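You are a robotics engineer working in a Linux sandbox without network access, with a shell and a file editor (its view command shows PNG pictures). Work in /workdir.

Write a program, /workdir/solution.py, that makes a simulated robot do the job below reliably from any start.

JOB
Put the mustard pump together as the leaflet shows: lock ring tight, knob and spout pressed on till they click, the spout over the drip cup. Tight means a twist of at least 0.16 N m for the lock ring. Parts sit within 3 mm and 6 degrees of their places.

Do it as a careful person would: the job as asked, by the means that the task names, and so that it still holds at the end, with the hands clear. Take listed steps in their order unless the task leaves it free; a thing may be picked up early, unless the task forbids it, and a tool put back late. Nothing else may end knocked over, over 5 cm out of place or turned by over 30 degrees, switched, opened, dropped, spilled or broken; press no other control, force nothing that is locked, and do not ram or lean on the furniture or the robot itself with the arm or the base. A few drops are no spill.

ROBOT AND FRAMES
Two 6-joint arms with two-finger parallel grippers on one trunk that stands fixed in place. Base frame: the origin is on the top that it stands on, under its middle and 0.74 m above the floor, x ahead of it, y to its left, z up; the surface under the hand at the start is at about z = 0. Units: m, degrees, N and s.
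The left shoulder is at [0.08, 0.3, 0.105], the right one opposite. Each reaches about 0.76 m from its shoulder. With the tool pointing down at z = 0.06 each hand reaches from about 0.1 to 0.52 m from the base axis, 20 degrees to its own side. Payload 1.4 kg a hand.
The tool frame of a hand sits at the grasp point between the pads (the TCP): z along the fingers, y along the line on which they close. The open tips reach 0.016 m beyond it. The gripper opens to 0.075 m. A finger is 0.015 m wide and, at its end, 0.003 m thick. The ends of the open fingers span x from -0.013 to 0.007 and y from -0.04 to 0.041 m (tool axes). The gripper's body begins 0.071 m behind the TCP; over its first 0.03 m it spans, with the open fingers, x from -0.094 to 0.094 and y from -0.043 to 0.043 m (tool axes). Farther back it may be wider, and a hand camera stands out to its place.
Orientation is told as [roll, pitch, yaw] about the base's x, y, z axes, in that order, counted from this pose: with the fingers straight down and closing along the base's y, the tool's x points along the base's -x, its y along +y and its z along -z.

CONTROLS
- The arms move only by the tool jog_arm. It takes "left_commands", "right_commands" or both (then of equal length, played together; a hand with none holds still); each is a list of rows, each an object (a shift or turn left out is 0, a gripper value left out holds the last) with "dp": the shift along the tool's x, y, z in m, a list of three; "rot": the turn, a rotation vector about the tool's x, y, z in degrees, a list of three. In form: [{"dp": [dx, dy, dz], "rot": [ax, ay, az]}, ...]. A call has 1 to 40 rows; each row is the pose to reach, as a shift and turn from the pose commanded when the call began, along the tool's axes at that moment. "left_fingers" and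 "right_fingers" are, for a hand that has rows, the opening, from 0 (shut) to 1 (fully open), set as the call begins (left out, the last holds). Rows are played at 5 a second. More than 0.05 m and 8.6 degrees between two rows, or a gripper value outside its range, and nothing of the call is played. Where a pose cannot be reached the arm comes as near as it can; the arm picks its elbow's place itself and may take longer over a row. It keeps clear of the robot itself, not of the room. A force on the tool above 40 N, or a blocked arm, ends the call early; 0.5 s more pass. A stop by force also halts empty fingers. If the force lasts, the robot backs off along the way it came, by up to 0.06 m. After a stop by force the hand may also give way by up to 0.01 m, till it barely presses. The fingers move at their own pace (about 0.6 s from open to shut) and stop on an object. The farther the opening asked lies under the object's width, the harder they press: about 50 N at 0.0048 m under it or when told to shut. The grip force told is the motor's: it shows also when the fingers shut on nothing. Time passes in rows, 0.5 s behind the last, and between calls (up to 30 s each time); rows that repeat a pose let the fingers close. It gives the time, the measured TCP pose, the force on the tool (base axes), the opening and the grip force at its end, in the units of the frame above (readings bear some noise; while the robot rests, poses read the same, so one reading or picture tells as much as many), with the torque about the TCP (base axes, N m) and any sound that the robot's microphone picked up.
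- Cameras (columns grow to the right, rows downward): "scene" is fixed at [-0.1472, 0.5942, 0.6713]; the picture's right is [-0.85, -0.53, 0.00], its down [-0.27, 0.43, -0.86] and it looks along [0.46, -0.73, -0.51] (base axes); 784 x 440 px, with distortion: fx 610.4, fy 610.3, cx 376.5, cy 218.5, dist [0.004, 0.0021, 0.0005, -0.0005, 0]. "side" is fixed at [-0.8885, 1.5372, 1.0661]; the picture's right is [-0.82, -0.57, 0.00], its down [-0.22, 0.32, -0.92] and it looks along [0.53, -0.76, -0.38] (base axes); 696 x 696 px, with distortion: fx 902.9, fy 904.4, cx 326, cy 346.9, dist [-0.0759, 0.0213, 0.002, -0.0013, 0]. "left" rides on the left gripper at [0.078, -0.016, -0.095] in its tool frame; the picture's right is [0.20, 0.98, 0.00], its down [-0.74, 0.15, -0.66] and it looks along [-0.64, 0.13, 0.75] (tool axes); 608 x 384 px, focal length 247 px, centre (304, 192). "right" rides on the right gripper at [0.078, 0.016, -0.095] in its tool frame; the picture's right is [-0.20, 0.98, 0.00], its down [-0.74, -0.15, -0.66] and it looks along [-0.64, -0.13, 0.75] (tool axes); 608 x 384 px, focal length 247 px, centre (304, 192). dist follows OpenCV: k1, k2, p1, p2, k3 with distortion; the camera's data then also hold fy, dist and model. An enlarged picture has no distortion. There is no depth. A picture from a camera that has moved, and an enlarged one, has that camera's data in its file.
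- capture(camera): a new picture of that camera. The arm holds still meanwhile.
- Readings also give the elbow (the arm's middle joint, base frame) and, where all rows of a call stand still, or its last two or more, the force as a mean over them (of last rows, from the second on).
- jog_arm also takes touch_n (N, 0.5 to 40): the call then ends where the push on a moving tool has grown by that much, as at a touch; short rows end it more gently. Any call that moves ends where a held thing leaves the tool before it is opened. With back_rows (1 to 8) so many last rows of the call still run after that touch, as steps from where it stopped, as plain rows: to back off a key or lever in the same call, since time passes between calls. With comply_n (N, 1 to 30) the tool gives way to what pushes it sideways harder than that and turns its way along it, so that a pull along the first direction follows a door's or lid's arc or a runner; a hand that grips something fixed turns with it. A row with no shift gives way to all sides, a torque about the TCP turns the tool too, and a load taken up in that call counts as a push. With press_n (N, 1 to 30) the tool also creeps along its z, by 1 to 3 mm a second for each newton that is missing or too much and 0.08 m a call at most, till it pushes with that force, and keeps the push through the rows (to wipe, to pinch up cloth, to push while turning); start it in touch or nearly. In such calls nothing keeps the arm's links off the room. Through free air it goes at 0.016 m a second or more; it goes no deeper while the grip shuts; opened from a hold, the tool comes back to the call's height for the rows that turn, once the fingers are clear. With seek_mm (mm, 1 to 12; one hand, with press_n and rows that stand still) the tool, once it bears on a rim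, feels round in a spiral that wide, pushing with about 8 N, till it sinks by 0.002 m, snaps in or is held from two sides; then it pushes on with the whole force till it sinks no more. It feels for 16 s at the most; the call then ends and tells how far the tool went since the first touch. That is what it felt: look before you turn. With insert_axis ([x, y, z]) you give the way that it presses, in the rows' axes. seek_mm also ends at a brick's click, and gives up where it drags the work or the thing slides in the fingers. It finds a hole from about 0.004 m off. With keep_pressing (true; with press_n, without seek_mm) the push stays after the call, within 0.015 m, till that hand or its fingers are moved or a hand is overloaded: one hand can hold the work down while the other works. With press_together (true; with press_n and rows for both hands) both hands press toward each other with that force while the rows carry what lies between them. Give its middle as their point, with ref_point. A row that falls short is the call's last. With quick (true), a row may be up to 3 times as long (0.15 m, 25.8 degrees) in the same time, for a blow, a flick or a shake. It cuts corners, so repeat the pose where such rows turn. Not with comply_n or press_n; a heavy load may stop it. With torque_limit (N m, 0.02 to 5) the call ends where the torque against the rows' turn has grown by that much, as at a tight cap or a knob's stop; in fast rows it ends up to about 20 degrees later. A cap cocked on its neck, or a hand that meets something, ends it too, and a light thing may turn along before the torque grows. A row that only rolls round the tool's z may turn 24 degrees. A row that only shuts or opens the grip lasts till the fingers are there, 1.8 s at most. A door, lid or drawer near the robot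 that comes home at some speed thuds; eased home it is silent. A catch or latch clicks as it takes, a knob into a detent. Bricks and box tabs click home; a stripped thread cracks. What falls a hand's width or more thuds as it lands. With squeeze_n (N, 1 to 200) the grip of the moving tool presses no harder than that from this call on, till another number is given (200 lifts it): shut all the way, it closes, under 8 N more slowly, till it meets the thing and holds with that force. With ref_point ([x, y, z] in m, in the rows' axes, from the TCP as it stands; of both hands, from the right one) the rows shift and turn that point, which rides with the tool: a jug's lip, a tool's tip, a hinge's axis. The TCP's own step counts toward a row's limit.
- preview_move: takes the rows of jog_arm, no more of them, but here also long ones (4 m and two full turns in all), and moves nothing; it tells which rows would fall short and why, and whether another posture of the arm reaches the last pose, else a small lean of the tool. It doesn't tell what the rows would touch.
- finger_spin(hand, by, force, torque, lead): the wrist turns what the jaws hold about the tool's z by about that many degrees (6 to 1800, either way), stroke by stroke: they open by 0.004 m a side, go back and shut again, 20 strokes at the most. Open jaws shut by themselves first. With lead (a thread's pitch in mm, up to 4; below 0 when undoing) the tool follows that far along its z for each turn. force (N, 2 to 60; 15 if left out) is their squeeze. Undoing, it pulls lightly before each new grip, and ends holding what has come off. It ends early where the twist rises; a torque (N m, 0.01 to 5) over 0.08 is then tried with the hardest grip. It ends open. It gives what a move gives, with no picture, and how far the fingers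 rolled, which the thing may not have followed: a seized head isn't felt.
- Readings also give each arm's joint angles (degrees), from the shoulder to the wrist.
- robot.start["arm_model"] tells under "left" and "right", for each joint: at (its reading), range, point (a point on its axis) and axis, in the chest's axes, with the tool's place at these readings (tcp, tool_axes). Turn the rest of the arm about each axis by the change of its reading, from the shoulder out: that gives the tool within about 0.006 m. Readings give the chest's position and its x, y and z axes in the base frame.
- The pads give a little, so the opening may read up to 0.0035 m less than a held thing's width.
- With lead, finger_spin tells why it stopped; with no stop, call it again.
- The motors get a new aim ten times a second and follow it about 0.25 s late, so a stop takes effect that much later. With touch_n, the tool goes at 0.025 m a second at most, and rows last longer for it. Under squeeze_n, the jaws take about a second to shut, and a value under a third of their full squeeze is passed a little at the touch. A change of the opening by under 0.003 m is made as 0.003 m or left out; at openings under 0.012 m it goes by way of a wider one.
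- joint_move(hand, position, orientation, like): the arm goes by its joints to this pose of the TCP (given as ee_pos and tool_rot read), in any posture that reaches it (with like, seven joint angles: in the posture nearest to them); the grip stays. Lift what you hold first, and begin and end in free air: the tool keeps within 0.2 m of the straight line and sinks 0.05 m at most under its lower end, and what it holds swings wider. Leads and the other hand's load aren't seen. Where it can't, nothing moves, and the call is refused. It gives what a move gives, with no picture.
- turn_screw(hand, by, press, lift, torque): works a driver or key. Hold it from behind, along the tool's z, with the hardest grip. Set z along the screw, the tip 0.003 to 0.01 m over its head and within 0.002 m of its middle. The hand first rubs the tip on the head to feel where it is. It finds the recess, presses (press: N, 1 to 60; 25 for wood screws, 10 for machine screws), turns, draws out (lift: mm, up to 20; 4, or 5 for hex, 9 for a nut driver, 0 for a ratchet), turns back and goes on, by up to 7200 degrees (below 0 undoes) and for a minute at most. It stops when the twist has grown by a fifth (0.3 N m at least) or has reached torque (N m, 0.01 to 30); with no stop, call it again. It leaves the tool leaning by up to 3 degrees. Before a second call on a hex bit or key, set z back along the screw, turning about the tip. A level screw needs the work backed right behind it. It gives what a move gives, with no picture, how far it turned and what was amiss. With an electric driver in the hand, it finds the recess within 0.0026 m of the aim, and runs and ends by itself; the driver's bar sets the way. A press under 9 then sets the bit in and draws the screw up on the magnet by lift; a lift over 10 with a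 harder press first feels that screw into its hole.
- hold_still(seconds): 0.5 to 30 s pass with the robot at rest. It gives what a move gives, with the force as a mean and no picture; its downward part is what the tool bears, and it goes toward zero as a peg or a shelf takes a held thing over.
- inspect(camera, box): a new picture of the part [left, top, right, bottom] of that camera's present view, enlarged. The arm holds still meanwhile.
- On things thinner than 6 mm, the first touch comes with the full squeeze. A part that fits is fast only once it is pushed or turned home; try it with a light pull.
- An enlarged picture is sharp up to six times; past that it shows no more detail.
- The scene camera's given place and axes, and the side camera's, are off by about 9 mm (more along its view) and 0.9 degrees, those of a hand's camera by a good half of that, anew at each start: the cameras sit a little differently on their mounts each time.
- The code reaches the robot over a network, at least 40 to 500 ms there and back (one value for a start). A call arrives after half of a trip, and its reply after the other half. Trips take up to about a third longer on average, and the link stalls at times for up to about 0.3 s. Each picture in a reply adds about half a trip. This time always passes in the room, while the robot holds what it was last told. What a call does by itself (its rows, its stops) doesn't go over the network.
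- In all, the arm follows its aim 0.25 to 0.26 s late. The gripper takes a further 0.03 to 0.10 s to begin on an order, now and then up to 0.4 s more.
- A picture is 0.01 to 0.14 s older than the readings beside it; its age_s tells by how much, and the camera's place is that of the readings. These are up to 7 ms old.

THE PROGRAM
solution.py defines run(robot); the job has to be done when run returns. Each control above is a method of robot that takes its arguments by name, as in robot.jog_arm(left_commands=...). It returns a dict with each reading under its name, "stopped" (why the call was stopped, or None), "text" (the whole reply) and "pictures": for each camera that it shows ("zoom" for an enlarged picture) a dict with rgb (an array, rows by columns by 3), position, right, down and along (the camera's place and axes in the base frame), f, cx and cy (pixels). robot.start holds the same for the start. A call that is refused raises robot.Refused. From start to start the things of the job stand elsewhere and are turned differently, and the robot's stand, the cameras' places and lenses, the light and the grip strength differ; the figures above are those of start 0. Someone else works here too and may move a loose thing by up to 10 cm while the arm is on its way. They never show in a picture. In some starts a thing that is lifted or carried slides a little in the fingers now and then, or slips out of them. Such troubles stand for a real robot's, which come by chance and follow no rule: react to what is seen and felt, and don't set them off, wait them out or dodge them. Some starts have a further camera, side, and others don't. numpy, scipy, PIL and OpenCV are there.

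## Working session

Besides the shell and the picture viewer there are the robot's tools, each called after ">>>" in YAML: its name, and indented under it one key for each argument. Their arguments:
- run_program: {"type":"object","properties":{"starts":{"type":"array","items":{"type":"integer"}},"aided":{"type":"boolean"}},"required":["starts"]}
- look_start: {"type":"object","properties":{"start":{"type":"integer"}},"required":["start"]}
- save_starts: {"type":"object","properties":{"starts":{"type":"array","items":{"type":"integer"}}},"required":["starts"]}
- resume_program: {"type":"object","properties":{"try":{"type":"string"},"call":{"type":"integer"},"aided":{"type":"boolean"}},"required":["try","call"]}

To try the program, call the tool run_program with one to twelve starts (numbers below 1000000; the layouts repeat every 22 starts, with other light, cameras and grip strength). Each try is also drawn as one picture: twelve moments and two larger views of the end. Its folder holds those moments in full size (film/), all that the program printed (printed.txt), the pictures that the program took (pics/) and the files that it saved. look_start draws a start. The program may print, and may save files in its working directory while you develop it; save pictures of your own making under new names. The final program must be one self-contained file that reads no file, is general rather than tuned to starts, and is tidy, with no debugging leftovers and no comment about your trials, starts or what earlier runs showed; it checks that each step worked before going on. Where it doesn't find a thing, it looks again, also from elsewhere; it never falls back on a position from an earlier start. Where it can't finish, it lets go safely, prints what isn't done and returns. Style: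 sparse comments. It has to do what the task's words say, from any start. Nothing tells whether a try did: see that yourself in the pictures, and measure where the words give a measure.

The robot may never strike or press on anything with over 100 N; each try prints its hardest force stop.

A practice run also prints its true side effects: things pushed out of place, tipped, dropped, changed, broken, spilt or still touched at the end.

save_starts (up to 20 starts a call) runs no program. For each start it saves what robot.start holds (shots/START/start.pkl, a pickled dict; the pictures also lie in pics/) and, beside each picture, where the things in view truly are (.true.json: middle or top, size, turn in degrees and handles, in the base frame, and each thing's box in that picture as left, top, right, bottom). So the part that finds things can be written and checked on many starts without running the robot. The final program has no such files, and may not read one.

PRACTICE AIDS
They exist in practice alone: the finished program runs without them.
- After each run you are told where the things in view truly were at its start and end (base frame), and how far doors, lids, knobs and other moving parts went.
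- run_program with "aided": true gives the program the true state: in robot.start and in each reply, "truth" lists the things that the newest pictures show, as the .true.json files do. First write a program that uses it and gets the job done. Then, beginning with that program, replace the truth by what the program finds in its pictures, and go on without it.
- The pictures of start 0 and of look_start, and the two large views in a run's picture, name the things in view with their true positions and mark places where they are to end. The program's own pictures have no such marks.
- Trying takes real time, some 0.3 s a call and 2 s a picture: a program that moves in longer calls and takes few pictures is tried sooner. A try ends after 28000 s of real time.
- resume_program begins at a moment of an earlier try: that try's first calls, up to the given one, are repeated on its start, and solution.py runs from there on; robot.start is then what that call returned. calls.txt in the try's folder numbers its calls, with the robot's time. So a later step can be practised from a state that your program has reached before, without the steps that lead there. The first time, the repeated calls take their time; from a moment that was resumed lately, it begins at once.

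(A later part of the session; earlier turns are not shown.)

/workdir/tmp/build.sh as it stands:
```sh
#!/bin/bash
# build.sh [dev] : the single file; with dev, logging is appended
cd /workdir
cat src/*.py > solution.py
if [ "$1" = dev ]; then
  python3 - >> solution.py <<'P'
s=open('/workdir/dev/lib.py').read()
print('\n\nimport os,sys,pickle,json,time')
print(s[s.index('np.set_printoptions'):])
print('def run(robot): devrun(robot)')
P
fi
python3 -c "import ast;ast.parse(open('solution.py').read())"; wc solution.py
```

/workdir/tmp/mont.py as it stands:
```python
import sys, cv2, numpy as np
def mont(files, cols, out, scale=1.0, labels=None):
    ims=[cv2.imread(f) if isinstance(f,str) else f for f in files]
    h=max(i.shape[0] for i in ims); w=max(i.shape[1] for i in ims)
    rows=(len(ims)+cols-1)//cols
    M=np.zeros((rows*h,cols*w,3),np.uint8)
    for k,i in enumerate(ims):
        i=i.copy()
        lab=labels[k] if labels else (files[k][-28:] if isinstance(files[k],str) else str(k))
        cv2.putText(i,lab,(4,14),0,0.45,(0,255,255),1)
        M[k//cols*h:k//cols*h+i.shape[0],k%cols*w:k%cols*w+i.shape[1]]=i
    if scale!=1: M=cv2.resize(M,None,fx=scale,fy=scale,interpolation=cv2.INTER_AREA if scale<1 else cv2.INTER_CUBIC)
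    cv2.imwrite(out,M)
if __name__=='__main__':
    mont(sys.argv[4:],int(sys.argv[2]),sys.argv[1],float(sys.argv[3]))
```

```bash
cd /workdir && cat src/k_job.py; cat dev/lib.py
```

```text
# ---------------------------------------------------------------- the job

class Job:
    def __init__(self, robot):
        self.room = Room(robot)
        self.plan, self.finder = Planner(self.room), Finder(self.room)
        self.seated, self.snapped = [], []

    def holder(self, part):
        return next((arm for arm in self.room.arms if arm.held is part), None)

    def bases(self):
        return ["well"] + [base for base in (LID, BARREL, PLUNGER) if base in self.seated]

    def site(self, part, top):
        """The corners of a box round where a part goes in."""
        goal = self.plan.goal(part)
        below = goal[:3, 3] + grid((-0.04, 0.04), (-0.04, 0.04), part.entry - 0.035)
        return np.vstack([self.room.around(part, raised(goal, top)), self.room.around("well") if part is LID else below])

    def height(self, part):
        return ((self.room.pose(part) - self.plan.goal(part)) @ np.r_[part.shape.centre, 1])[2]

    def aside(self, part):
        return apart(part, self.room.pose(part), raised(self.plan.goal(part), self.height(part)))

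    def over_pump(self, part):
        return part in self.room.belief and self.aside(part) < 0.03 and self.height(part) < part.entry + 0.06

    # ------------------------------------------------------------ measuring

    def gauge(self, cameras, part, points=None):
        """Measures a part with each camera and, where points give the view, the pump too. Gives in how many it was seen."""
        room, arm = self.room, self.holder(part)
        pics = [room.picture(camera, room.around(part) if points is None else points) for camera in cameras]
        if points is not None:
            fits = [room.observe(pic, name) for pic in pics for name in self.bases()]
            if sum(fit.count for fit in fits) > 100 and not any(fit.good for fit in fits):
                raise Shifted("the well is not where it was")
        if arm and arm.camera in cameras:
            self.catch_slip(arm, [pic for pic in pics if pic.camera == arm.camera or part is SPRING])
        return sum(room.observe(pic, part).good for pic in pics)

    def catch_slip(self, arm, pics):
        """Looks whether the held part has slid or turned between the pads."""
        room, part = self.room, arm.held
        for pic in pics:
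            pic.T = room.pose(pic.camera)
        T, screens = room.pose(part), room.screens(part)
        fit = lambda T, mm, deg: fit_pose(part.shape, T, pics, doubt_of(
            part, T, (mm, 0.7, mm), (0.7, deg, 0.7), arm.tool(), arm.hold.frame[:3, 3]), screens, slack=0.7 * MM)
        down = -T[:3, 2] if part is SPRING else -EZ
        same = fit(T, 1, 1)
        slid = max((fit(shift(k * PITCH * down) @ T, 3, 5) for k in range(-1, 4)), key=Fit.merit)
        move = untwist(inv(T) @ slid.T)
        if slid.merit() > same.merit() + 0.04 and move @ slid.info @ move > 40:
            room.hang(part, arm.hand, slid.T, (2, 0.5, 2), (0.7, 2, 0.7), arm.tool())
        else:
            room.loosen(part, (0.4, 0.1, 0.4), (0.1, 0.5, 0.1), arm.tool())

    def recheck(self, part, cameras, doubt):
        """Measures a part on the pump anew. Gives in how many pictures it was seen."""
        self.room.loosen_well(doubt, doubt)
        self.room.loosen(part, (0.5 * doubt, 0.5 * doubt, 2 * doubt), doubt)
        return self.gauge(cameras, part, self.site(part, 0.01))

    def peer_in(self, arm, part):
        """Looks down the barrel for a part. Tells whether it is there."""
        room, seat, outer = self.room, self.plan.goal(BALL), ("board", "well", LID) + HIDDEN
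        mouth = room.pose(BARREL)[:3, 3] + grid((-0.02, 0.02), (-0.02, 0.02), 0.128)
        room.post(arm, apply(seat, BALL.balls[::4, :3]), without=outer, height=(89, 90), distance=(0.22, 0.32))
        room.hang(part, "well", self.plan.goal(part), (2, 2, 1), 1)
        pic = room.picture(arm.camera, mouth)
        for name in (LID, BARREL):
            room.observe(pic, name)
        return room.observe(pic, part, without=outer).good

    # ------------------------------------------------------------ taking and leaving

    def grasp(self, arm, part, hold, G):
        room, giver = self.room, self.holder(part)
        at = lambda back: drawn_back(room.pose(part) @ G, back)
        upright = not giver and np.sin(lean(room.pose(part))) < 0.05

        def look(*cameras):
            if not any(self.gauge([camera], part) for camera in cameras):
                raise Failed("the %s is not where it was" % part.name)

        arm.travel(arm.solve(at(APPROACH))[0], hold.open)
        arm.hold = hold
        if not giver:
            room.register(room.picture(arm.camera))
        room.loosen(part, (2, 2, 0.3 if upright else 1), (0.5, 0.5, 2) if upright else 2)
        look(arm.camera)
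        self.gauge(["scene"], part)
        if not giver and np.isinf(self.plan.picking(arm, part, hold, at(0)[None], 2 * MM)[0]):
            raise Failed("the %s lies otherwise than it seemed" % part.name)
        arm.settle(at(0.025), tries=1)
        look(arm.camera, "scene")
        for _ in range(3):
            arm.settle(at(0), step=0.005, tries=2)
            self.gauge([arm.camera], part)
            miss = length((arm.tool() - at(0))[:3, 3])
            if miss < (1.3 if part is BALL else 2) * MM:
                break
        if miss > 6 * MM:
            raise Failed("the hand does not get to the " + part.name)
        if hold.width < 0.013 and not (upright or giver):
            arm.glide(raised(arm.tool(), -3 * MM))
        arm.grip(0, part.squeeze)
        if part is BALL and arm.gap > hold.width + 0.7 * MM:  # the tips have caught its stand
            arm.grip(hold.loose)
            arm.settle(raised(arm.tool(), 2.5 * MM), tries=2)
            arm.grip(0, part.squeeze)
        if not -4 * MM < arm.gap - hold.width < 1.5 * MM:
            raise Failed("the grip missed the " + part.name)
        H = arm.carried(part)
        centre, axis = (H @ hold.frame)[:3, 3], (H @ hold.frame)[:3, 2]
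        H = shift(-centre[1] * EY) @ about(centre, swing(axis, unit(axis * [1, 0, 1]))) @ H
        room.hang(part, arm.hand, arm.tool() @ H, (1.5, 0.5, 1.5), (1, 2, 1), arm.tool())
        arm.held, self.plan.failures = part, Counter()

    def pick(self, part):
        for self.plan.leeway in (0, 2 * MM, 4 * MM):
            cost, *grip = self.plan.first_grip(part)
            if np.isfinite(cost):
                break
        else:
            raise Failed("no grip for the " + part.name)
        arm, hold, G = grip
        self.plan.tried.append(self.room.pose(part) @ G)
        self.grasp(arm, part, hold, G)
        self.lift(arm, 0.045)
        self.gauge([arm.camera], part)

    def lift(self, arm, least):
        """Lifts the held part straight up, and out of the pump if it is in it."""
        part = arm.held
        out = part.entry + 0.012 - self.height(part) if self.over_pump(part) else 0
        arm.glide(raised(arm.tool(), max(out, least)), 0.004)

    def hand_over(self, arm, part, T, hold, G):
        arm.travel(arm.solve(T @ inv(arm.carried(part)))[0])
        self.gauge([arm.camera, "scene"], part)
        taking = moved(self.room.pose(part) @ G, hand_balls(arm.other.hand, hold.open))
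        if clearance(arm.solids(), taking[None])[0] > 4 * MM:
            self.grasp(arm.other, part, hold, G)
            arm.let_go()
            self.gauge([arm.other.camera], part)

    def put_down(self, arm, part, T):
        room, place = self.room, inv(self.room.pose("board")) @ T
        tool = lambda height: raised(room.pose("board") @ place, height) @ inv(arm.carried(part))
        arm.travel(arm.solve(tool(0.035))[0])
        room.register(room.picture(arm.camera))
        self.gauge([arm.camera, "scene"], part)
        arm.settle(tool(0.008), tries=2)
        arm.glide(tool(-0.003), 0.002)
        room.hang(part, "board", room.pose("board") @ place, (3, 3, 0.5), (0.5, 0.5, 3))
        arm.let_go()

    # ------------------------------------------------------------ fitting

    def place(self, arm, part, spin, drop):
        room, watcher = self.room, arm.other
        hover = max(part.entry, drop) + 0.006
        tool = lambda height: raised(self.plan.goal(part), height) @ spin @ inv(arm.carried(part))
        arm.travel(arm.solve(tool(hover + 0.02))[0])
        sweep = [arm.cloud(arm.solve(T)[0]) for T in (tool(drop), drawn_back(tool(drop), APPROACH))]
        cameras = [arm.camera, watcher.camera, "scene"]
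        eyes = [room.pose(camera)[:3, 3] for camera in cameras[:2 if self.plan.failures["place"] else 1]]
        room.post(watcher, self.site(part, hover), sweep, eyes, PARTS)
        room.loosen_well(1, 1)
        if not self.gauge(cameras, part, self.site(part, hover + 0.02)):
            raise Failed("the %s is not seen in the hand" % part.name)
        for _ in range(4):
            arm.settle(tool(hover), 0.7 * MM, point=arm.carried(part)[:3, 3])
            self.gauge(cameras[:2], part, self.site(part, hover))
            if self.aside(part) < 1.2 * MM:
                break
        cost, drops = self.plan.placing(arm, part, arm.hold, spin[None] @ inv(arm.carried(part)), 3 * MM)
        if np.isinf(cost[0]) or self.aside(part) > 5 * MM:
            raise Failed("the %s can't be set in as it is held" % part.name)
        room.heard = ""
        if not self.lower(arm, part, tool, max(drop, drops[0])):
            raise Failed("the %s does not go in" % part.name)
        if part in SNAPS:
            self.press(arm, part)
        room.hang(part, "well", raised(room.pose(part), part.drops[0] * (part is RING) - self.height(part)), 1, 1)
        arm.let_go()
        if not (self.peer_in(arm, part) if part in HIDDEN else self.recheck(part, cameras, 1.5)):
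            raise Failed("the %s is not seen in its place" % part.name)

    def lower(self, arm, part, tool, end):
        """Lowers a part in stages, feeling round where it catches. Tells whether it got down to end."""
        bottom, enough = (end, end + 0.006) if end else (-0.004, part.entry / 2)
        a = np.linspace(0, 5 * np.pi, 30)
        r = np.interp(a, [0, 4 * np.pi, 5 * np.pi], [0.001, 0.0045, 0])
        spiral, level = shift(np.c_[r * np.cos(a), r * np.sin(a), 0 * a]), max(part.entry - 0.007, bottom)
        soft, shove = softness(arm.hand, arm.q), 0
        while True:
            before = self.height(part)
            arm.glide(tool(level), 0.002)
            if self.height(part) > max(level + 0.004, enough):
                lag = np.clip(4 * soft, 0.004, 0.008)
                arm.follow(arm.solve(spiral @ tool(max(self.height(part) - lag, bottom) - shove))[0])
            if level <= bottom and self.height(part) <= enough:
                return True
            if self.height(part) > max(before - 0.002, enough):
                if shove:
                    return False
                shove = 2 * soft
            level = max(self.height(part) - 0.016, bottom) - shove

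    def press(self, arm, part):
        """Presses the held part harder and harder, and then rocks it, till it clicks."""
        room, start = self.room, arm.tool()
        level = lambda: raised(start, (arm.tool() - start)[2, 3])
        a = np.linspace(0, 4 * np.pi, 17)
        rock = about(room.pose(part)[:3, 3], turn(EX, DEG * np.sin(a)) @ turn(EY, DEG * np.sin(a / 2)))
        for push, way in [(push, rock[:1]) for push in range(5, 33, 3)] + [(23, rock)]:
            if not room.clicked():
                with suppress(Stopped):
                    arm.follow(arm.solve(way @ level())[0], push=push)
        arm.glide(level())
        if room.clicked():
            self.snapped.append(part)

    def screw(self, part):
        """Turns a part down stroke by stroke till it bears the twist."""
        room, hold = self.room, part.holds[0]
        arm, G, angle = self.plan.stroke(part)
        upright = lambda: raised(self.plan.goal(part), self.height(part))
        arc = lambda a, b, step: np.linspace(a, b, int(abs(b - a) / (step * DEG)) + 2)[1:]
        sweep = lambda a, b: arm.follow(arm.solve(upright() @ turn(EZ, arc(a, b, 6)) @ G)[0])
        at, tight = -angle / 2, False
        arm.other.park()
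        arm.travel(arm.solve(drawn_back(upright() @ turn(EZ, at) @ G, APPROACH))[0], hold.loose)
        arm.hold = hold
        self.recheck(part, [arm.camera, "scene"], 1.5)
        arm.glide(upright() @ turn(EZ, at) @ G, 0.005)
        for _ in range(int(5 * 2 * np.pi / angle)):
            sweep(at, 0)
            self.recheck(part, [arm.camera], 0.5)
            arm.settle(upright() @ G, 1.5 * MM, tries=2)
            arm.grip(0, 18)
            start, axis, angles = arm.tool(), upright()[:3, 3], arc(0, -angle, 4)
            way = raised(about(axis, turn(EZ, angles)) @ start, angles / (2 * np.pi) * THREAD - 1 * MM)
            try:
                arm.follow(arm.solve(way)[0], torque_limit=0.22)
            except Stopped:
                tight = self.bears_twist(arm, axis)
            at = wrap(heading(arm.tool() @ inv(start)) + angle / 2) - angle / 2
            arm.play([arm.q])
            arm.grip(hold.loose)
            room.hang(part, "well", raised(upright(), max(at / (2 * np.pi) * THREAD, -self.height(part))), 0.5, 0.3)
            if tight:
                break
        sweep(at, -angle / 2)
        arm.glide(drawn_back(arm.tool(), APPROACH), 0.007)
        if not (tight and self.recheck(part, [arm.camera, "scene"], 1.5) and self.height(part) < 3 * MM):
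            self.plan.failures["screw"] += 1
            raise Failed("the %s is not down and tight" % part.name)

    def bears_twist(self, arm, axis):
        """Whether the part stands the twist that is asked and, on top of it, the joints' friction."""
        arm.grip(0, 30 + 10 * self.plan.failures["screw"])
        start = arm.tool()
        return any(arm.glide(about(axis, turn(EZ, -angle * DEG)) @ start)[arm.hand + "_torque"][2] > 0.4
                   for angle in range(2, 13))

    def sits(self, part):
        """Whether a part that no hand holds is in its place, or ready to be screwed down."""
        if part in SNAPS:
            return part in self.snapped and self.aside(part) < 6 * MM
        return self.aside(part) < (9 if part in HIDDEN else 4.5) * MM and self.height(part) < (0.014 if part is RING else 0.004)

    def step(self, part):
        arm = self.holder(part)
        if arm:
            G = inv(arm.carried(part))
            cost, name, *how = self.plan.onward(arm, part, arm.hold, G, 1.5 * MM)
            if np.isinf(cost) or self.plan.failures[name] > 2:
                return self.lay_aside(arm)
            try:
                getattr(self, name)(arm, part, *how)
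            except Failed:
                self.plan.failures[name] += 1
                raise
        elif part not in self.room.belief:
            self.finder.search([part])
        elif self.sits(part):
            if part is RING:
                self.screw(part)
            self.seated.append(part)
        else:
            self.pick(part)

    def lay_aside(self, arm):
        """Puts the held part down in a pose in which it rests, or else as it hangs from the fingers."""
        part, G = arm.held, inv(arm.carried(arm.held))
        cost, *place = self.plan.putting_down(arm, part, arm.hold, G, 12)
        if np.isinf(cost):
            T = DOWN @ inv(G)
            T = self.plan.free_places(part, raised(T, max(-moved(T, part.balls)[:, 2].min(), 0.02)))
            cost, *place = cheapest(zip(self.plan.picking(arm, part, arm.hold, T @ G), T))
        if np.isinf(cost):
            raise Failed("no place to put the %s down" % part.name)
        self.put_down(arm, part, *place)

    # ------------------------------------------------------------ troubles

    def free_hands(self):
        """Takes the hands out of whatever they are close to."""
        for arm in self.room.arms:
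            arm.play([arm.q] * 2)
            if arm.held and arm.gap < arm.hold.width - 5 * MM:
                self.room.hang(arm.held, "well", self.room.pose(arm.held), 3, 3)
                arm.held = None
            if arm.held:
                self.lift(arm, 0.01)
            elif arm.hold and arm.room_left(arm.q[None], self.room.things() + [arm.other.cloud()])[0] < 0.01:
                arm.let_go()

    def find_again(self, part):
        """Looks for a part on the pump, if it was last there, and else round about."""
        room, near = self.room, self.over_pump(part)
        arm = room.arms[1]
        if near and part not in HIDDEN:
            for height in (part.drops[0], part.entry):
                room.hang(part, "well", raised(self.plan.goal(part), height), 3, 3)
                room.post(arm, self.site(part, height), beside=[room.pose("scene")[:3, 3]], without=PARTS)
                arm.other.park()
                if self.recheck(part, [arm.camera, "scene"], 2):
                    return
        elif near and self.peer_in(arm, part):
            return
        elif not near and part in room.belief:
            room.loosen(part, (3, 3, 0.5), (0.5, 0.5, 3))
            arm = min(room.arms, key=lambda arm: length((arm.tool() - room.pose(part))[:3, 3]))
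            if room.observe(room.picture(arm.camera, room.around(part)), part, least=0.7, searches=2).good:
                return
        self.finder.search([part])

    def recover(self, part, trouble):
        self.free_hands()
        if isinstance(trouble, Shifted):
            self.finder.find_well()
        if not self.holder(part):
            self.find_again(part)

    def fit(self, part):
        self.plan.tried, trouble = [], None
        for _ in range(24):
            try:
                if trouble:
                    self.recover(part, trouble)
                trouble = None
                self.step(part)
            except Lost:
                raise
            except (Failed, self.room.robot.Refused) as error:
                trouble = error
            if part in self.seated:
                return
        raise trouble or Failed("the %s does not stay in its place" % part.name)

    def withdraw(self):
        """Puts down what is held and takes the arms away."""
        for arm in self.room.arms:
            with suppress(Failed, self.room.robot.Refused):
                self.free_hands()
                if arm.held:
                    self.lay_aside(arm)
            with suppress(Failed, self.room.robot.Refused):
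                arm.park()

    def take_stock(self):
        """Finds the parts. One that doesn't show yet is sought again when its turn comes."""
        for _ in range(3):
            with suppress(Failed, self.room.robot.Refused):
                self.finder.search(PARTS, self.room.calibrate())
            if not self.room.wary:
                return
        raise Failed("the arms can't look round")

    def assemble(self):
        self.take_stock()
        for part in PARTS:
            self.fit(part)


def run(robot):
    job = Job(robot)
    try:
        job.assemble()
    except (Failed, robot.Refused) as error:
        print("Gave up:", error)
    job.withdraw()
    left = [part.name for part in PARTS if part not in job.seated]
    print("Not fitted: " + ", ".join(left) if left else "The pump is put together.")
import os; os.environ.setdefault("OPENBLAS_NUM_THREADS","1")
import glob,sys,pickle,json,os,time
sys.path.insert(0,'/workdir/tmp')
from mont import mont
for _f in sorted(glob.glob('/workdir/src/*.py')): exec(compile(open(_f).read(),_f,'exec'))
np.set_printoptions(precision=2,suppress=True,linewidth=170)
def draw(pic,items,things=(),gamma=.8,scale=1,crop=None,pad=25):
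    im=(255*(pic.levels[0][...,::-1]/255)**gamma).astype(np.uint8).copy()
    o=np.zeros(2); us=[outline_in(pic,s,T,things,700) for s,T in items]
    if crop:
        U=np.vstack([u[0] for u in us])
        if len(U)<3: return np.zeros((crop,crop,3),np.uint8)
        c=(U.min(0)+U.max(0))/2; h=(U.max(0)-U.min(0)).max()/2+pad; scale=crop/2/h; o=c-h
    size=(crop,crop) if crop else tuple((pic.size*scale).astype(int))
    im=cv2.warpAffine(im,np.array([[scale,0,-o[0]*scale],[0,scale,-o[1]*scale]]),size,flags=cv2.INTER_CUBIC)
    for u,n,st,J in us:
        for p,s in zip((u-o)*scale,st): cv2.circle(im,(int(round(p[0])),int(round(p[1]))),1 if scale>1.5 else 0,(0,255,0) if s>=0 else (255,0,255),-1)
    return im
def fmt(T): 
    return '[%6.1f %6.1f %6.1f] yaw %6.1f lean %4.1f'%(*(T[:3,3]*1e3),heading(T)/DEG,lean(T)/DEG)
TN={'drip cup':'drip cup','lid':'pump lid','barrel':'pump barrel','ball':'valve ball','plunger':'pump plunger','lock ring':'lock ring','knob':'pump knob','spout':'pump spout','spring':'pump spring'}
class Tap:
    """dev wrapper of the robot: logs calls, keeps the newest truth"""
    def __init__(s,robot):
        s.robot=robot; s.start=robot.start; s.truth={t['name']:t for t in robot.start.get('truth',[])}; s.n=0; s.clock=0; s.last=robot.start
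        s.obs=[]; s.Refused=robot.Refused; s.f=open('log.txt','w'); s.t0=time.process_time()
    def log(s,*a):
        if s.obs: o=s.obs; s.obs=[]; s.log(' obs',' | '.join(o))
        print('#%d t%.0f c%.0f'%(s.n,s.clock,time.process_time()-s.t0),*a,file=s.f,flush=True)
    def __getattr__(s,k):
        def call(**kw):
            try: r=getattr(s.robot,k)(**kw); s.n+=1
            except s.Refused as e: s.log('REFUSED',k,e); raise
            for t in r.get('truth') or []: s.truth[t['name']]=t
            if 'clock' in r: s.clock=r['clock']; s.last=r
            if r.get('stopped'): s.log('STOPPED',r['stopped'][:90])
            for l in r.get('text','').split('\n'):
                if 'out of reach' in l: s.log('REACH',l[50:200])
            for key in r:
                if 'sound' in key or 'hear' in key: s.log('SOUND',key,r[key])
            return r
        return call
def instrument(tap,save=False):
    global fit_pose
    orig=Room.observe
    def observe(self,pic,name,*a,**k):
        T0=self.pose(name); fit=orig(self,pic,name,*a,**k); nm=getattr(name,'name',name); c=self.shape(name).centre
        d=(apply(fit.T,c[None])-apply(T0,c[None]))[0]*1e3
        if fit.count: tap.obs.append('%s:%s %.2f%s/%d %.1f'%(pic.camera[0],nm[-5:],fit.score,'' if fit.good else '!',fit.count,length(d)))
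        if save and fit.count and (nm not in('well','board') or save>1): cv2.imwrite('o%03d_%s_%s.jpg'%(tap.n,pic.camera[0],nm.replace(' ','')),draw(pic,[(self.shape(name),self.pose(name))],self.screens(name,*k.get('without',())))[::(1 if pic.camera=='scene' else -1),::(1 if pic.camera=='scene' else -1)])
        return fit
    Room.observe=observe
def slim(p): return dict(on_board=getattr(p,'on_board',None),data=p.data,T=p.T,camera=p.camera,blockers=[('c',np.c_[s.c,s.r],B) if isinstance(s,Cloud) else ('s',[FINGERS[1],FINGERS[-1],PALM].index(s),B) for s,B in p.blockers],grey=p.grey)
def fat(d):
    p=Picture(d['data'],d['T'],[(Cloud(b[1]) if b[0]=='c' else (FINGERS[1],FINGERS[-1],PALM)[b[1]],b[2]) for b in d['blockers'] if isinstance(b,tuple)]); p.camera=d['camera']; p.grey=d['grey']; p.on_board=d.get('on_board'); return p
import copyreg
def _part(n): return next(p for p in PARTS if p.name==n)
class _P(pickle.Pickler):
    def persistent_id(s,o):
        if isinstance(o,Part): return ('p',o.name)
        if isinstance(o,Hold): return next(('h',p.name,p.holds.index(o)) for p in PARTS if o in p.holds)
        if isinstance(o,Tap): return ('t',)
        if isinstance(o,Cloud): return ('c',np.c_[o.c,o.r])
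        if o is LEAFLET or o is LEAFLET_ANYWHERE: return ('l',o is LEAFLET)
        if isinstance(o,Picture): return ('pic',slim(o) if hasattr(o,'camera') else dict(data=o.data,T=o.T,camera=None,blockers=[],grey=o.grey))
        if isinstance(o,(Job,Room,Arm,Belief,Planner)) : return None
def save(job,name):
    objs=dict(job=job.__dict__.copy(),room=job.room.__dict__.copy(),belief=job.room.belief.__dict__,arms=[a.__dict__.copy() for a in job.room.arms])
    for k in ('room','plan','finder'): objs['job'].pop(k,None)
    for k in ('belief','arms','robot'): objs['room'].pop(k)
    objs['room']['last']={k:v for k,v in job.room.last.items() if k!='pictures'}
    for a in objs['arms']: a.pop('room')
    objs['n']=job.room.robot.n; objs['truth']=job.room.robot.truth
    _P(open(name+'.pkl','wb')).dump(objs); job.room.robot.log('SAVED',name)
def load(path,tap):
    class U(pickle.Unpickler):
        def persistent_load(s,i): return _part(i[1]) if i[0]=='p' else _part(i[1]).holds[i[2]] if i[0]=='h' else fat(i[1]) if i[0]=='pic' else Cloud(i[1]) if i[0]=='c' else (LEAFLET_ANYWHERE,LEAFLET)[i[1]] if i[0]=='l' else tap
    o=U(open(path,'rb')).load(); job=Job.__new__(Job); room=Room.__new__(Room); b=Belief(); b.__dict__.update(o['belief'])
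    for h in SIDE:
        if (h,'flex') not in b.slots: b.renew((h,'flex'),np.diag(JOINT_FLEX**2))
    room.heard=''; room.wary=False; room.leaflet=(LEAFLET_ANYWHERE,LEAFLET_AT); room.cloths=[]; room.__dict__.update(o['room'],belief=b,robot=tap,arms=[])
    for a in o['arms']: arm=Arm.__new__(Arm); arm.__dict__.update(dict(adrift=True,bend=np.zeros(6),offset=np.zeros(6),lead=np.zeros(6),friction=FRICTION),**a); arm.room=room; room.arms.append(arm)
    job.snapped=[]; job.__dict__.update(o['job'],room=room,plan=Planner(room))
    if 'Finder' in globals(): job.finder=Finder(room)
    if tap is not None: tap.n=o['n']; tap.truth=o['truth']; room.last=tap.start if 'right_ee_pos' in tap.start else room.last
    return job
def wrapm(cls,name,before=None,after=None):
    orig=getattr(cls,name)
    def f(self,*a,**k):
        if before: before(self,*a,**k)
        r=orig(self,*a,**k)
        if after: after(self,r,*a,**k)
        return r
    setattr(cls,name,f)
def trace(tap):
    L=tap.log
    wrapm(Arm,'settle',after=lambda s,r,T,*a,**k: L(' settle',s.hand[0],(s.tool()-T)[:3,3]*1e3,'off',(s.offset/DEG).round(1),*(('dq',((s.q-s.aim)/DEG).round(1),'q',(s.q/DEG).round(),tap.last.get(s.hand+'_ft_force')) if r>0.004 else ())))
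    wrapm(Arm,'glide',after=lambda s,r,T,*a,**k: sys._getframe(2).f_code.co_name!='settle' and L(' glide',s.hand[0],'z %.1f'%(T[2,3]*1e3),(s.tool()-T)[:3,3]*1e3,'F',tap.last.get(s.hand+'_ft_force'),'T',tap.last.get(s.hand+'_torque')))
    wrapm(Arm,'travel',after=lambda s,r,q,*a,**k: L(' travel',s.hand[0],np.round(q/DEG).astype(int),(s.tool()-s.tool(q))[:3,3]*1e3))
    wrapm(Arm,'grip',after=lambda s,r,*a,**k: L(' grip',s.hand[0],'%.1f'%(s.gap*1e3),tap.last.get(s.hand+'_gripper_force')))
    wrapm(Room,'hang',before=lambda s,p,par,T,*a,**k: sys._getframe(2).f_code.co_name=='catch_slip' and L(' SLIP',(T-s.pose(p))[:3,3]*1e3,(lambda v:'%.2f/%d %.2f/%d ev %.0f'%(v['same'].score,v['same'].count,v['slid'].score,v['slid'].count,v['move']@v['slid'].info@v['move']))(sys._getframe(2).f_locals)))
    wrapm(Job,'lower',before=lambda s,a,p,t,e: L(' lower aside %.1f h %.1f end %.1f'%(s.aside(p)*1e3,s.height(p)*1e3,e*1e3)),after=lambda s,r,a,p,t,e: L(' lowered',r,'aside %.1f h %.1f'%(s.aside(p)*1e3,s.height(p)*1e3)))
    def gt(s,p):
        t=tap.truth.get(TN[p.name]); w=tap.truth.get('mustard well')
        return t and w and 'truth %s yaw %s tilt %s well %s %s'%(t['centre'],t['yaw'],t['tilt'],w['centre'][:2],w['yaw'])
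    wrapm(Job,'fit',before=lambda s,p: L('=====',p.name),after=lambda s,r,p: (L('DONE',p.name,fmt(inv(s.room.pose('well'))@s.room.pose(p)),gt(s,p)),save(s,'s_'+p.name.replace(' ',''))))
    wrapm(Job,'recover',before=lambda s,p,e: L('TROUBLE',type(e).__name__,e,gt(s,p)))
    wrapm(Job,'grasp',before=lambda s,a,p,h,G: L('GRASP',p.name,a.hand,p.holds.index(h),'tilt %.0f'%(np.arccos(-(s.room.pose(p)@G)[2,2])/DEG),fmt(s.room.pose(p))))
    wrapm(Job,'pick',after=lambda s,r,p: save(s,'s_held%d'%tap.n))
    wrapm(Belief,'widen',before=lambda s,a,b,f: tap.obs.append('WIDEN'))
    wrapm(Job,'peer_in',after=lambda s,r,a,p: L('PEER',p.name,r))
    wrapm(Job,'sits',after=lambda s,r,p: s.over_pump(p) and L('SITS',r,'aside %.1f h %.1f'%(s.aside(p)*1e3,s.height(p)*1e3)))
    wrapm(Planner,'onward',after=lambda s,r,a,p,h,G,leeway=0: leeway and L('ONWARD',r[1],'%.1f'%r[0]))
    wrapm(Finder,'look_closer',after=lambda s,r,p,spot: L('CLOSER',p.name,r))
    wrapm(Finder,'search',after=lambda s,r,parts,*a: L('FOUND',[(p.name[-4:],(s.room.pose(p)[:3]@np.r_[p.shape.centre,1]*1e3).round().astype(int).tolist(),round(lean(s.room.pose(p))/DEG)) for p in parts if p in s.room.belief]))
def from_truth(job,tap,p):
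    room=job.room; t=tap.truth[TN[p.name]]; off=room.pose('board')[:3,3]-np.r_[tap.truth['blue drying board']['centre'][:2],0]
    T=shift(np.array(t['centre'])+off)@turn(EZ,(t['yaw']+90)*DEG)@shift(-p.shape.centre); room.hang(p,'board',T,(2,2,.4),(.3,.3,2)); tap.log('TRUTH',p.name,t)

def devrun(robot,resume=None,parts=None,pics=True):
    tap=Tap(robot); instrument(tap,pics); trace(tap); job=load(resume,tap) if resume else Job(tap)
    try:
        if not resume: job.take_stock(); save(job,'s_found')
        for part in parts or PARTS:
            if part not in job.seated: job.fit(part)
    except (Failed,robot.Refused) as e: print('Gave up:',e); tap.log('GAVE UP',e)
    job.withdraw(); tap.log('END',[p.name for p in PARTS if p not in job.seated]); print('left',[p.name for p in PARTS if p not in job.seated])
```

```bash
cd /workdir && tmp/build.sh dev && cat tmp/ev.sh tmp/sm.sh tmp/lg.sh
```

```text
  2406  15562 127100 solution.py
#!/bin/bash
W=${W:-130} /workdir/tmp/sm.sh $1 'TROUBLE|GAVE|SLIP|ONWARD (hand|put)|CLOSER.*False|PEER.*False|SITS False|STOPPED.*(block|force|left the)|REACH|REFUSED|lowered False' | sed 's/ truth.*//' | awk '{k=$0; sub(/^#[0-9]+ /,"",k); if(k==p){c++} else {if(c)print "   x"c+1; c=0; print} p=k}'
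#!/bin/bash
# sm.sh RUN : summary of the main events
for d in /workdir/runs/$1*; do echo "== $(basename $d)"; grep -E "${2:-TROUBLE|GAVE|END|DONE|SLIP|ONWARD (hand|put)|CLOSER|PEER.*False|WIDEN.*WIDEN|SITS False|STOPPED|REACH|REFUSED|lowered False}" $d/log.txt | sed 's/  */ /g; s/\[ /[/g; s/ \]/]/g; s/\b0\././g' | cut -d' ' -f1,4- | cut -c1-${W:-170}; tail -1 $d/log.txt | cut -d' ' -f1-3; done
#!/bin/bash
# lg.sh RUN [from-pattern] : compact log
f=$(ls -d /workdir/runs/$1*|head -1)/log.txt
awk -v p="${2:-=====}" 'index($0,p){f=1} f' $f | sed 's/  */ /g; s/\[ /[/g; s/ \]/]/g; s/ score / /; s/ moved / /; s/ deg$//' | cut -d' ' -f1,4- | cut -c1-${W:-220}
```

>>> run_program:
  starts: [132,135,140,141,142,144]

```text
start 132: the simulator could not run this start; take another

start 135: the program ran to its end; ended at 1068 s after 533 calls; force stops 0; side effects: none; picture: runs/049_start135/film.png
truly, at the start (base frame, m): drip cup middle [0.5, -0.265, 0.028], turned 77.0 degrees; pump lid middle [0.461, 0.231, 0.029], turned -175.0 degrees; pump barrel middle [0.191, -0.026, 0.064], turned -102.0 degrees; valve ball middle [0.29, -0.17, 0.03], turned 90.0 degrees; pump spring middle [0.39, 0.07, 0.057], turned -90.0 degrees; pump plunger middle [0.516, -0.147, 0.052], turned -64.0 degrees; lock ring middle [0.202, -0.222, 0.018], turned 97.0 degrees; pump knob middle [0.469, -0.342, 0.028], turned 57.0 degrees; pump spout middle [0.388, -0.225, 0.051], turned -90.0 degrees; red napkin middle [0.481, 0.426, 0.018], its own corners [[0.499, 0.419, 0.008], [0.533, 0.345, 0.01], [0.459, 0.311, 0.001], [0.379, 0.528, 0.001]], 33% lying open; clothes peg middle [0.26, 0.395, 0.006], turned -90.0 degrees; mustard well middle [0.34, -0.055, 0.077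], turned -90.0 degrees; blue peg tin middle [0.27, 0.49, 0.015], turned -90.0 degrees; yellow t-shirt middle [0.341, -0.532, 0.032], its own corners (two of the hem, then the upper outer ends) [[0.345, -0.611, 0.001], [0.337, -0.539, 0.001], [0.439, -0.483, 0.001], [0.264, -0.587, 0.001]], the middle of its top edge [0.363, -0.448, 0.005], 21% lying open; blue drying board middle [0.375, -0.055, 0.019], turned -90.0 degrees; pump leaflet middle [0.648, -0.018, 0.133], turned -90.0 degrees
truly, at the end (base frame, m): drip cup middle [0.271, -0.054, 0.04], turned 65.0 degrees; pump lid middle [0.375, -0.055, 0.151], turned -91.0 degrees; pump barrel middle [0.392, -0.055, 0.112], turned -124.0 degrees; valve ball middle [0.392, -0.055, 0.061], turned 59.0 degrees; pump spring middle [0.392, -0.054, 0.104], turned -95.0 degrees; pump plunger middle [0.393, -0.055, 0.189], turned -53.0 degrees; lock ring middle [0.393, -0.055, 0.169], turned 114.0 degrees; pump knob middle [0.393, -0.055, 0.232], turned 106.0 degrees; pump spout middle [0.303, -0.054, 0.19], turned -90.0 degrees; yellow t-shirt middle [0.341, -0.532, 0.032], its own corners (two of the hem, then the upper outer ends) [[0.345, -0.611, 0.001], [0.337, -0.539, 0.001], [0.439, -0.483, 0.001], [0.264, -0.587, 0.001]], the middle of its top edge [0.363, -0.448, 0.005], 21% lying open; blue peg tin middle [0.27, 0.49, 0.015], turned -90.0 degrees; red napkin middle [0.481, 0.426, 0.018], its own corners [[0.499, 0.419, 0.008], [0.533, 0.345, 0.01], [0.459, 0.311, 0.001], [0.379, 0.528, 0.001]], 33% lying open; clothes peg middle [0.26, 0.395, 0.006], turned -90.0 degrees
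truly, parts that move: pizza box lid flap turns from 90 (shut) to 0 (open) degrees: 0 at the start, 0 to 0 on the way, 0 at the end; pizza box right lid wing turns from 90 (shut) to 0 (open) degrees: 0 at the start, 0 to 0 on the way, 0 at the end
left []

start 140: the program ran to its end; ended at 1066 s after 457 calls; force stops 0; side effects: none; picture: runs/049_start140/film.png
truly, at the start (base frame, m): drip cup middle [0.5, -0.253, 0.028], turned 50.0 degrees; pump lid middle [0.474, 0.06, 0.029], turned 174.0 degrees; pump barrel middle [0.244, -0.065, 0.076], turned -144.0 degrees; valve ball middle [0.29, -0.32, 0.03], turned 90.0 degrees; pump spring middle [0.39, -0.08, 0.057], turned -90.0 degrees; pump plunger middle [0.506, -0.386, 0.052], turned 144.0 degrees; lock ring middle [0.24, -0.385, 0.024], turned 164.0 degrees; pump knob middle [0.467, -0.467, 0.028], turned -142.0 degrees; pump spout middle [0.361, -0.442, 0.021], turned -105.0 degrees; red napkin middle [0.481, 0.276, 0.018], its own corners [[0.499, 0.269, 0.008], [0.533, 0.195, 0.01], [0.459, 0.161, 0.001], [0.379, 0.378, 0.001]], 33% lying open; blue peg tin middle [0.27, 0.34, 0.015], turned -90.0 degrees; clothes peg middle [0.26, 0.245, 0.006], turned -90.0 degrees; mustard well middle [0.34, -0.207, 0.077], turned -89.0 degrees; blue drying board middle [0.375, -0.205, 0.019], turned -90.0 degrees; green fry carton middle [0.37, 0.54, 0.012], turned -90.0 degrees; yellow t-shirt middle [0.341, -0.682, 0.032], its own corners (two of the hem, then the upper outer ends) [[0.345, -0.761, 0.001], [0.337, -0.689, 0.001], [0.439, -0.633, 0.001], [0.264, -0.737, 0.001]], the middle of its top edge [0.363, -0.598, 0.005], 21% lying open
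truly, at the end (base frame, m): drip cup middle [0.271, -0.208, 0.04], turned -79.0 degrees; pump lid middle [0.376, -0.206, 0.151], turned -89.0 degrees; pump barrel middle [0.394, -0.205, 0.112], turned 179.0 degrees; valve ball middle [0.394, -0.205, 0.061], turned 130.0 degrees; pump spring middle [0.394, -0.206, 0.104], turned -81.0 degrees; pump plunger middle [0.394, -0.205, 0.189], turned 164.0 degrees; lock ring middle [0.394, -0.206, 0.169], turned -158.0 degrees; pump knob middle [0.394, -0.205, 0.232], turned -101.0 degrees; pump spout middle [0.303, -0.206, 0.19], turned -91.0 degrees; yellow t-shirt middle [0.341, -0.682, 0.032], its own corners (two of the hem, then the upper outer ends) [[0.345, -0.761, 0.001], [0.337, -0.689, 0.001], [0.439, -0.633, 0.001], [0.264, -0.737, 0.001]], the middle of its top edge [0.363, -0.598, 0.005], 21% lying open; blue peg tin middle [0.27, 0.34, 0.015], turned -90.0 degrees; red napkin middle [0.481, 0.276, 0.018], its own corners [[0.499, 0.269, 0.008], [0.533, 0.195, 0.01], [0.459, 0.161, 0.001], [0.379, 0.378, 0.001]], 33% lying open; clothes peg middle [0.26, 0.245, 0.006], turned -90.0 degrees; mustard well middle [0.34, -0.207, 0.077], turned -89.0 degrees
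truly, parts that move: pizza box lid flap turns from 90 (shut) to 0 (open) degrees: 0 at the start, 0 to 0 on the way, 0 at the end; pizza box left lid wing turns from 90 (shut) to 0 (open) degrees: 0 at the start, 0 to 0 on the way, 0 at the end; pizza box lid turns from 90 (shut) to 0 (open) degrees: 0 at the start, 0 to 0 on the way, 0 at the end; pizza box left back ear turns from 90 (shut) to 0 (open) degrees: 0 at the start, 0 to 0 on the way, 0 at the end; pizza box right lid wing turns from 90 (shut) to 0 (open) degrees: 0 at the start, 0 to 0 on the way, 0 at the end
left []

start 141: the program ran to its end; ended at 1258 s after 612 calls; force stops 0; side effects: none; picture: runs/049_start141/film.png
truly, at the start (base frame, m): drip cup middle [0.472, -0.321, 0.028], turned 80.0 degrees; pump lid middle [0.343, 0.032, 0.029], turned 89.0 degrees; pump barrel middle [0.288, -0.095, 0.076], turned -46.0 degrees; pump spring middle [0.34, -0.08, 0.057], turned -90.0 degrees; pump plunger middle [0.449, -0.259, 0.052], turned -85.0 degrees; lock ring middle [0.25, -0.53, 0.018], turned 111.0 degrees; pump knob middle [0.279, -0.438, 0.028], turned -59.0 degrees; pump spout middle [0.434, -0.511, 0.016], turned -81.0 degrees; red napkin middle [0.431, 0.276, 0.018], its own corners [[0.449, 0.269, 0.008], [0.483, 0.195, 0.01], [0.409, 0.161, 0.001], [0.329, 0.378, 0.001]], 33% lying open; mustard well middle [0.29, -0.205, 0.077], turned -90.0 degrees; blue drying board middle [0.325, -0.205, 0.019], turned -90.0 degrees; blue peg tin middle [0.22, 0.34, 0.015], turned -90.0 degrees; clothes peg middle [0.21, 0.245, 0.006], turned -90.0 degrees; pump leaflet middle [0.615, -0.197, 0.133], turned -90.0 degrees; green fry carton middle [0.32,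 0.54, 0.012], turned -90.0 degrees; red fry carton middle [0.16, 0.54, 0.012], turned -90.0 degrees
truly, at the end (base frame, m): drip cup middle [0.22, -0.205, 0.04], turned -44.0 degrees; pump lid middle [0.325, -0.205, 0.151], turned -90.0 degrees; pump barrel middle [0.343, -0.206, 0.112], turned -69.0 degrees; pump spring middle [0.342, -0.206, 0.104], turned -81.0 degrees; pump plunger middle [0.343, -0.206, 0.189], turned -133.0 degrees; lock ring middle [0.343, -0.205, 0.169], turned 177.0 degrees; pump knob middle [0.343, -0.206, 0.232], turned -82.0 degrees; pump spout middle [0.252, -0.204, 0.19], turned -91.0 degrees; yellow t-shirt middle [0.291, -0.682, 0.032], its own corners (two of the hem, then the upper outer ends) [[0.295, -0.761, 0.001], [0.287, -0.689, 0.001], [0.389, -0.633, 0.001], [0.214, -0.737, 0.001]], the middle of its top edge [0.313, -0.598, 0.005], 21% lying open; green fry carton middle [0.32, 0.54, 0.012], turned -90.0 degrees; pizza box left lid wing middle [0.343, 0.735, 0.002], turned to 0.0 degrees (shut 90.0, open 0.0); pizza box lid flap middle [0.235, 0.625, 0.002], turned to 0.0 degrees (shut 90.0, open 0.0); pizza box lid middle [0.235, 0.738, 0.002], turned to 0.0 degrees (shut 90.0, open 0.0); red fry carton middle [0.16, 0.54, 0.012], turned -90.0 degrees; pizza box left back ear middle [0.353, 0.857, 0.002], turned to 0.0 degrees (shut 90.0, open 0.0); box leaflet middle [0.569, 0.89, 0.133], turned -90.0 degrees
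truly, parts that move: pizza box left lid wing turns from 90 (shut) to 0 (open) degrees: 0 at the start, 0 to 0 on the way, 0 at the end; pizza box lid flap turns from 90 (shut) to 0 (open) degrees: 0 at the start, 0 to 0 on the way, 0 at the end; pizza box lid turns from 90 (shut) to 0 (open) degrees: 0 at the start, 0 to 0 on the way, 0 at the end; pizza box left back ear turns from 90 (shut) to 0 (open) degrees: 0 at the start, 0 to 0 on the way, 0 at the end
left []

start 142: the program ran to its end; ended at 1209 s after 560 calls; force stops 0; side effects: none; picture: runs/049_start142/film.png
truly, at the start (base frame, m): drip cup middle [0.403, -0.399, 0.028], turned -108.0 degrees; pump lid middle [0.38, 0.051, 0.029], turned -85.0 degrees; pump barrel middle [0.088, -0.065, 0.018], turned -84.0 degrees; valve ball middle [0.24, -0.32, 0.03], turned 90.0 degrees; pump spring middle [0.34, -0.08, 0.057], turned -90.0 degrees; pump plunger middle [0.459, -0.566, 0.01], turned -6.0 degrees; lock ring middle [0.268, -0.514, 0.021], turned 149.0 degrees; pump knob middle [0.467, -0.334, 0.028], turned 104.0 degrees; pump spout middle [0.333, -0.325, 0.021], turned 103.0 degrees; red napkin middle [0.431, 0.276, 0.018], its own corners [[0.449, 0.269, 0.008], [0.483, 0.195, 0.01], [0.409, 0.161, 0.001], [0.329, 0.378, 0.001]], 33% lying open; mustard well middle [0.29, -0.205, 0.077], turned -90.0 degrees; blue drying board middle [0.325, -0.205, 0.019], turned -90.0 degrees; blue peg tin middle [0.22, 0.34, 0.015], turned -90.0 degrees; pump leaflet middle [0.61, -0.205, 0.133], turned -90.0 degrees; clothes peg middle [0.21, 0.245, 0.006], turned -90.0 degrees; green fry carton middle [0.32, 0.54, 0.012], turned -90.0 degrees
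truly, at the end (base frame, m): drip cup middle [0.22, -0.205, 0.04], turned 121.0 degrees; pump lid middle [0.325, -0.204, 0.151], turned -90.0 degrees; pump barrel middle [0.342, -0.204, 0.112], turned -120.0 degrees; valve ball middle [0.342, -0.204, 0.061], turned -111.0 degrees; pump spring middle [0.342, -0.204, 0.104], turned -87.0 degrees; pump plunger middle [0.343, -0.204, 0.189], turned -161.0 degrees; lock ring middle [0.343, -0.204, 0.169], turned -168.0 degrees; pump knob middle [0.343, -0.204, 0.232], turned 123.0 degrees; pump spout middle [0.253, -0.204, 0.19], turned -91.0 degrees; green fry carton middle [0.32, 0.54, 0.012], turned -90.0 degrees; yellow t-shirt middle [0.291, -0.682, 0.032], its own corners (two of the hem, then the upper outer ends) [[0.295, -0.761, 0.001], [0.287, -0.689, 0.001], [0.389, -0.633, 0.001], [0.214, -0.737, 0.001]], the middle of its top edge [0.313, -0.598, 0.005], 21% lying open; pizza box left lid wing middle [0.343, 0.735, 0.002], turned to 0.0 degrees (shut 90.0, open 0.0); pizza box lid flap middle [0.235, 0.625, 0.002], turned to 0.0 degrees (shut 90.0, open 0.0); pizza box lid middle [0.235, 0.738, 0.002], turned to 0.0 degrees (shut 90.0, open 0.0); red fry carton middle [0.16, 0.54, 0.012], turned -90.0 degrees; box leaflet middle [0.569, 0.89, 0.133], turned -90.0 degrees
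truly, parts that move: pizza box lid flap turns from 90 (shut) to 0 (open) degrees: 0 at the start, 0 to 0 on the way, 0 at the end; pizza box lid turns from 90 (shut) to 0 (open) degrees: 0 at the start, 0 to 0 on the way, 0 at the end; pizza box left lid wing turns from 90 (shut) to 0 (open) degrees: 0 at the start, 0 to 0 on the way, 0 at the end
left []

start 144: the simulator could not run this start; take another
```

```bash
cd /workdir && W=150 tmp/ev.sh 049
```

```text
== 049_start135
#89 ONWARD put_down 4.9
#292 TROUBLE Failed the lock ring is not where it was None
#533 t1068 c83
== 049_start140
#396 ONWARD hand_over 10.0
#457 t1066 c82
== 049_start141
#93 TROUBLE Failed the lid is not where it was None
#132 ONWARD put_down 5.8
#133 STOPPED stopped in row 9 (left hand): the held thing left the tool; the commanded pose is now the 
#133 TROUBLE Stopped the left arm was stopped: stopped in row 9 (left hand): the held thing left the tool; the commanded pose is now the measured one 
#182 SLIP [-4.75 1.1 -3.84] .33/253 .48/266 ev 155
#471 TROUBLE NoWay no free way for the right arm None
   x2
#552 ONWARD hand_over 8.5
#612 t1258 c114
== 049_start142
#111 SLIP [.02 .43 -7.11] .60/113 .82/113 ev 118
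#111 ONWARD hand_over 4.7
#114 SLIP [-.35 .68 1.27] .71/115 .90/125 ev 53
#238 ONWARD hand_over 5.8
#288 TROUBLE Failed the lock ring is not where it was None
   x2
#504 ONWARD hand_over 7.8
#560 t1209 c102
```

```bash
cd /workdir && W=190 tmp/lg.sh 049_start141 | awk '{n=substr($1,2)+0} (n>=125&&n<=150)||(n>=455&&n<=500)'
```

```text
#126 obs l:well 0.77/73 5.7 | l:board 0.84/79 2.3 | l:well 0.74/71 0.8 | l:lid 0.75/314 1.7 | s:lid 0.69/124 2.8
#126 settle l [-0.83 0.52 -1.1] off [-0.2 0. 0.4 -0.2 -0.1 0.]
#128 obs l:lid 0.73/302 0.5
#128 settle l [0.1 0.63 0.13] off [-0.1 0.1 0.4 -0.2 -0. 0.1]
#130 obs l:lid 0.79/281 0.8
#130 grip l 42.8 59.0
#131 glide l z 88.5 [-1.5 2.2 -6.4] F [0.9, -0.9, -2.6] T [0.01, 0.07, 0.04]
#132 obs l:lid 0.82/213 0.5
#132 SAVED s_held132
#132 ONWARD put_down 5.8
#133 STOPPED stopped in row 9 (left hand): the held thing left the tool; the commanded pose is now the 
#133 TROUBLE Stopped the left arm was stopped: stopped in row 9 (left hand): the held thing left the tool; the commanded pose is now the measured one None
#137 grip l 55.1 0.0
#138 glide l z 167.4 [-0.38 2.8 -5.13] F [-1.9, 0.9, -2.2] T [0.05, -0.02, -0.01]
#142 obs l:lid 0.20!/301 5.2
#142 travel l [74 6 87 80 131 -68] [0.25 2.21 -5.11]
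#145 obs l:well 0.63/245 2.7 | l:board 0.88/281 0.9 | l:well 0.62/266 0.2
#145 travel l [40 21 65 74 67 76] [-1.94 -1.38 0.02]
#147 obs l:well 0.79/211 3.3 | l:board 0.84/218 1.1 | l:well 0.80/212 0.6
#147 travel l [-9 -5 103 83 53 109] [0.54 1.39 -0.98]
#149 obs l:well 0.98/22 3.3 | l:board 0.98/150 1.6 | l:well 0.98/23 0.4
#149 travel l [-40 15 65 60 90 0] [0.55 -1.08 1.81]
#150 travel r [30 25 47 79 60 -108] [-0.92 1.73 1.76]
#455 grip r 54.0 17.5
#456 STOPPED stopped in row 10 (right hand): the torque grew by the amount asked; the commanded pose is
#458 grip r 53.8 28.4
#459 glide r z 176.9 [0.07 -0.16 0.18] F [0.5, -0.6, 1.1] T [-0.08, -0.09, 0.22]
#460 glide r z 176.9 [0.1 -0.16 0.05] F [-1.8, -1.0, -1.2] T [-0.08, -0.18, 0.25]
#461 glide r z 176.9 [0.02 -0.06 0.14] F [0.7, -1.0, 1.1] T [-0.06, -0.07, 0.31]
#462 glide r z 176.9 [0.21 -0.57 0.22] F [0.4, -0.6, 1.0] T [0.0, -0.08, 0.31]
#463 glide r z 176.9 [0.14 -0.27 0.11] F [0.5, -1.2, 0.2] T [-0.13, -0.04, 0.37]
#464 glide r z 176.9 [0.25 -0.58 0.18] F [2.7, -0.9, 1.6] T [-0.14, -0.08, 0.36]
#465 glide r z 176.9 [0.18 -0.48 0.14] F [-0.2, -1.1, -0.4] T [-0.06, -0.09, 0.41]
#467 grip r 67.0 0.0
#469 glide r z 220.8 [3.87 -0.29 2.77] F [0.1, -0.6, 0.3] T [0.0, 0.02, -0.03]
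#471 obs r:lid 0.70/83 2.5 | r:unger 0.91/35 0.2 | s:well 0.30!/55 0.9 | s:lid 0.63/124 1.8 | r: ring 0.83/120 1.0 | s: ring 0.85!/8 0.4
#471 DONE lock ring [17.5 -0.4 144.6] yaw 0.0 lean 0.3 None
#471 SAVED s_lockring
#471 ===== knob
#471 GRASP knob right 0 tilt 37 [266.4 -448.6 10.7] yaw -0.5 lean 0.2
#471 TROUBLE NoWay no free way for the right arm None
#475 travel r [9 -26 116 69 122 -95] [1.05 -0.49 2.67]
#477 obs r:well 0.85/88 3.3 | r:board 0.73/191 1.3 | r:well 0.86/88 0.2
#477 travel r [-34 -5 93 71 112 -65] [2.02 -1.35 -1.52]
#479 obs r:well 0.94/48 3.9 | r:board 0.87/90 0.2 | r:well 0.94/48 0.1
#479 travel r [-32 -30 102 80 74 34] [0.62 -0.42 0.47]
#481 obs r:board 0.77/205 3.7 | r:well 0.97!/6 0.9
#481 travel r [-40 15 65 60 90 0] [-1.08 -0.61 2.11]
#483 obs s:well 0.49/290 0.1 | s:board 0.68/427 0.4 | s:well 0.51/290 0.1
#483 travel r [-60 -19 103 71 58 43] [-1.33 -0.28 -0.3]
#486 obs r:board 0.90/128 5.2
#486 travel r [-49 -13 97 75 78 87] [0.39 -1.95 -1.16]
#489 obs r:well 0.79/34 2.1 | r:board 0.90/123 1.4 | r:well 0.66/35 0.1
#489 travel r [-45 3 76 81 88 100] [-0.13 0.14 1.57]
#491 obs r:board 0.90/112 2.8
#491 CLOSER knob True
#491 FOUND [('knob', [267, -448, 28], 0)]
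#491 GRASP knob right 0 tilt 37 [267.1 -448.2 12.1] yaw 0.0 lean 0.2
#491 TROUBLE NoWay no free way for the right arm None
#494 obs r:knob 0.79/72 0.8
#494 GRASP knob right 0 tilt 37 [267.1 -448.7 11.9] yaw -0.0 lean 0.2
#495 travel r [-56 -1 119 68 54 -98] [0.64 -0.28 -2.17]
#499 obs r:well 0.52/224 2.6 | r:board 0.60/239 1.2 | r:well 0.50/241 0.4 | r:knob 0.76/117 2.1
#499 settle r [-0.88 0.8 -0.29] off [-0.1 -0.2 -0.1 0. -0.2 -0.1]
```

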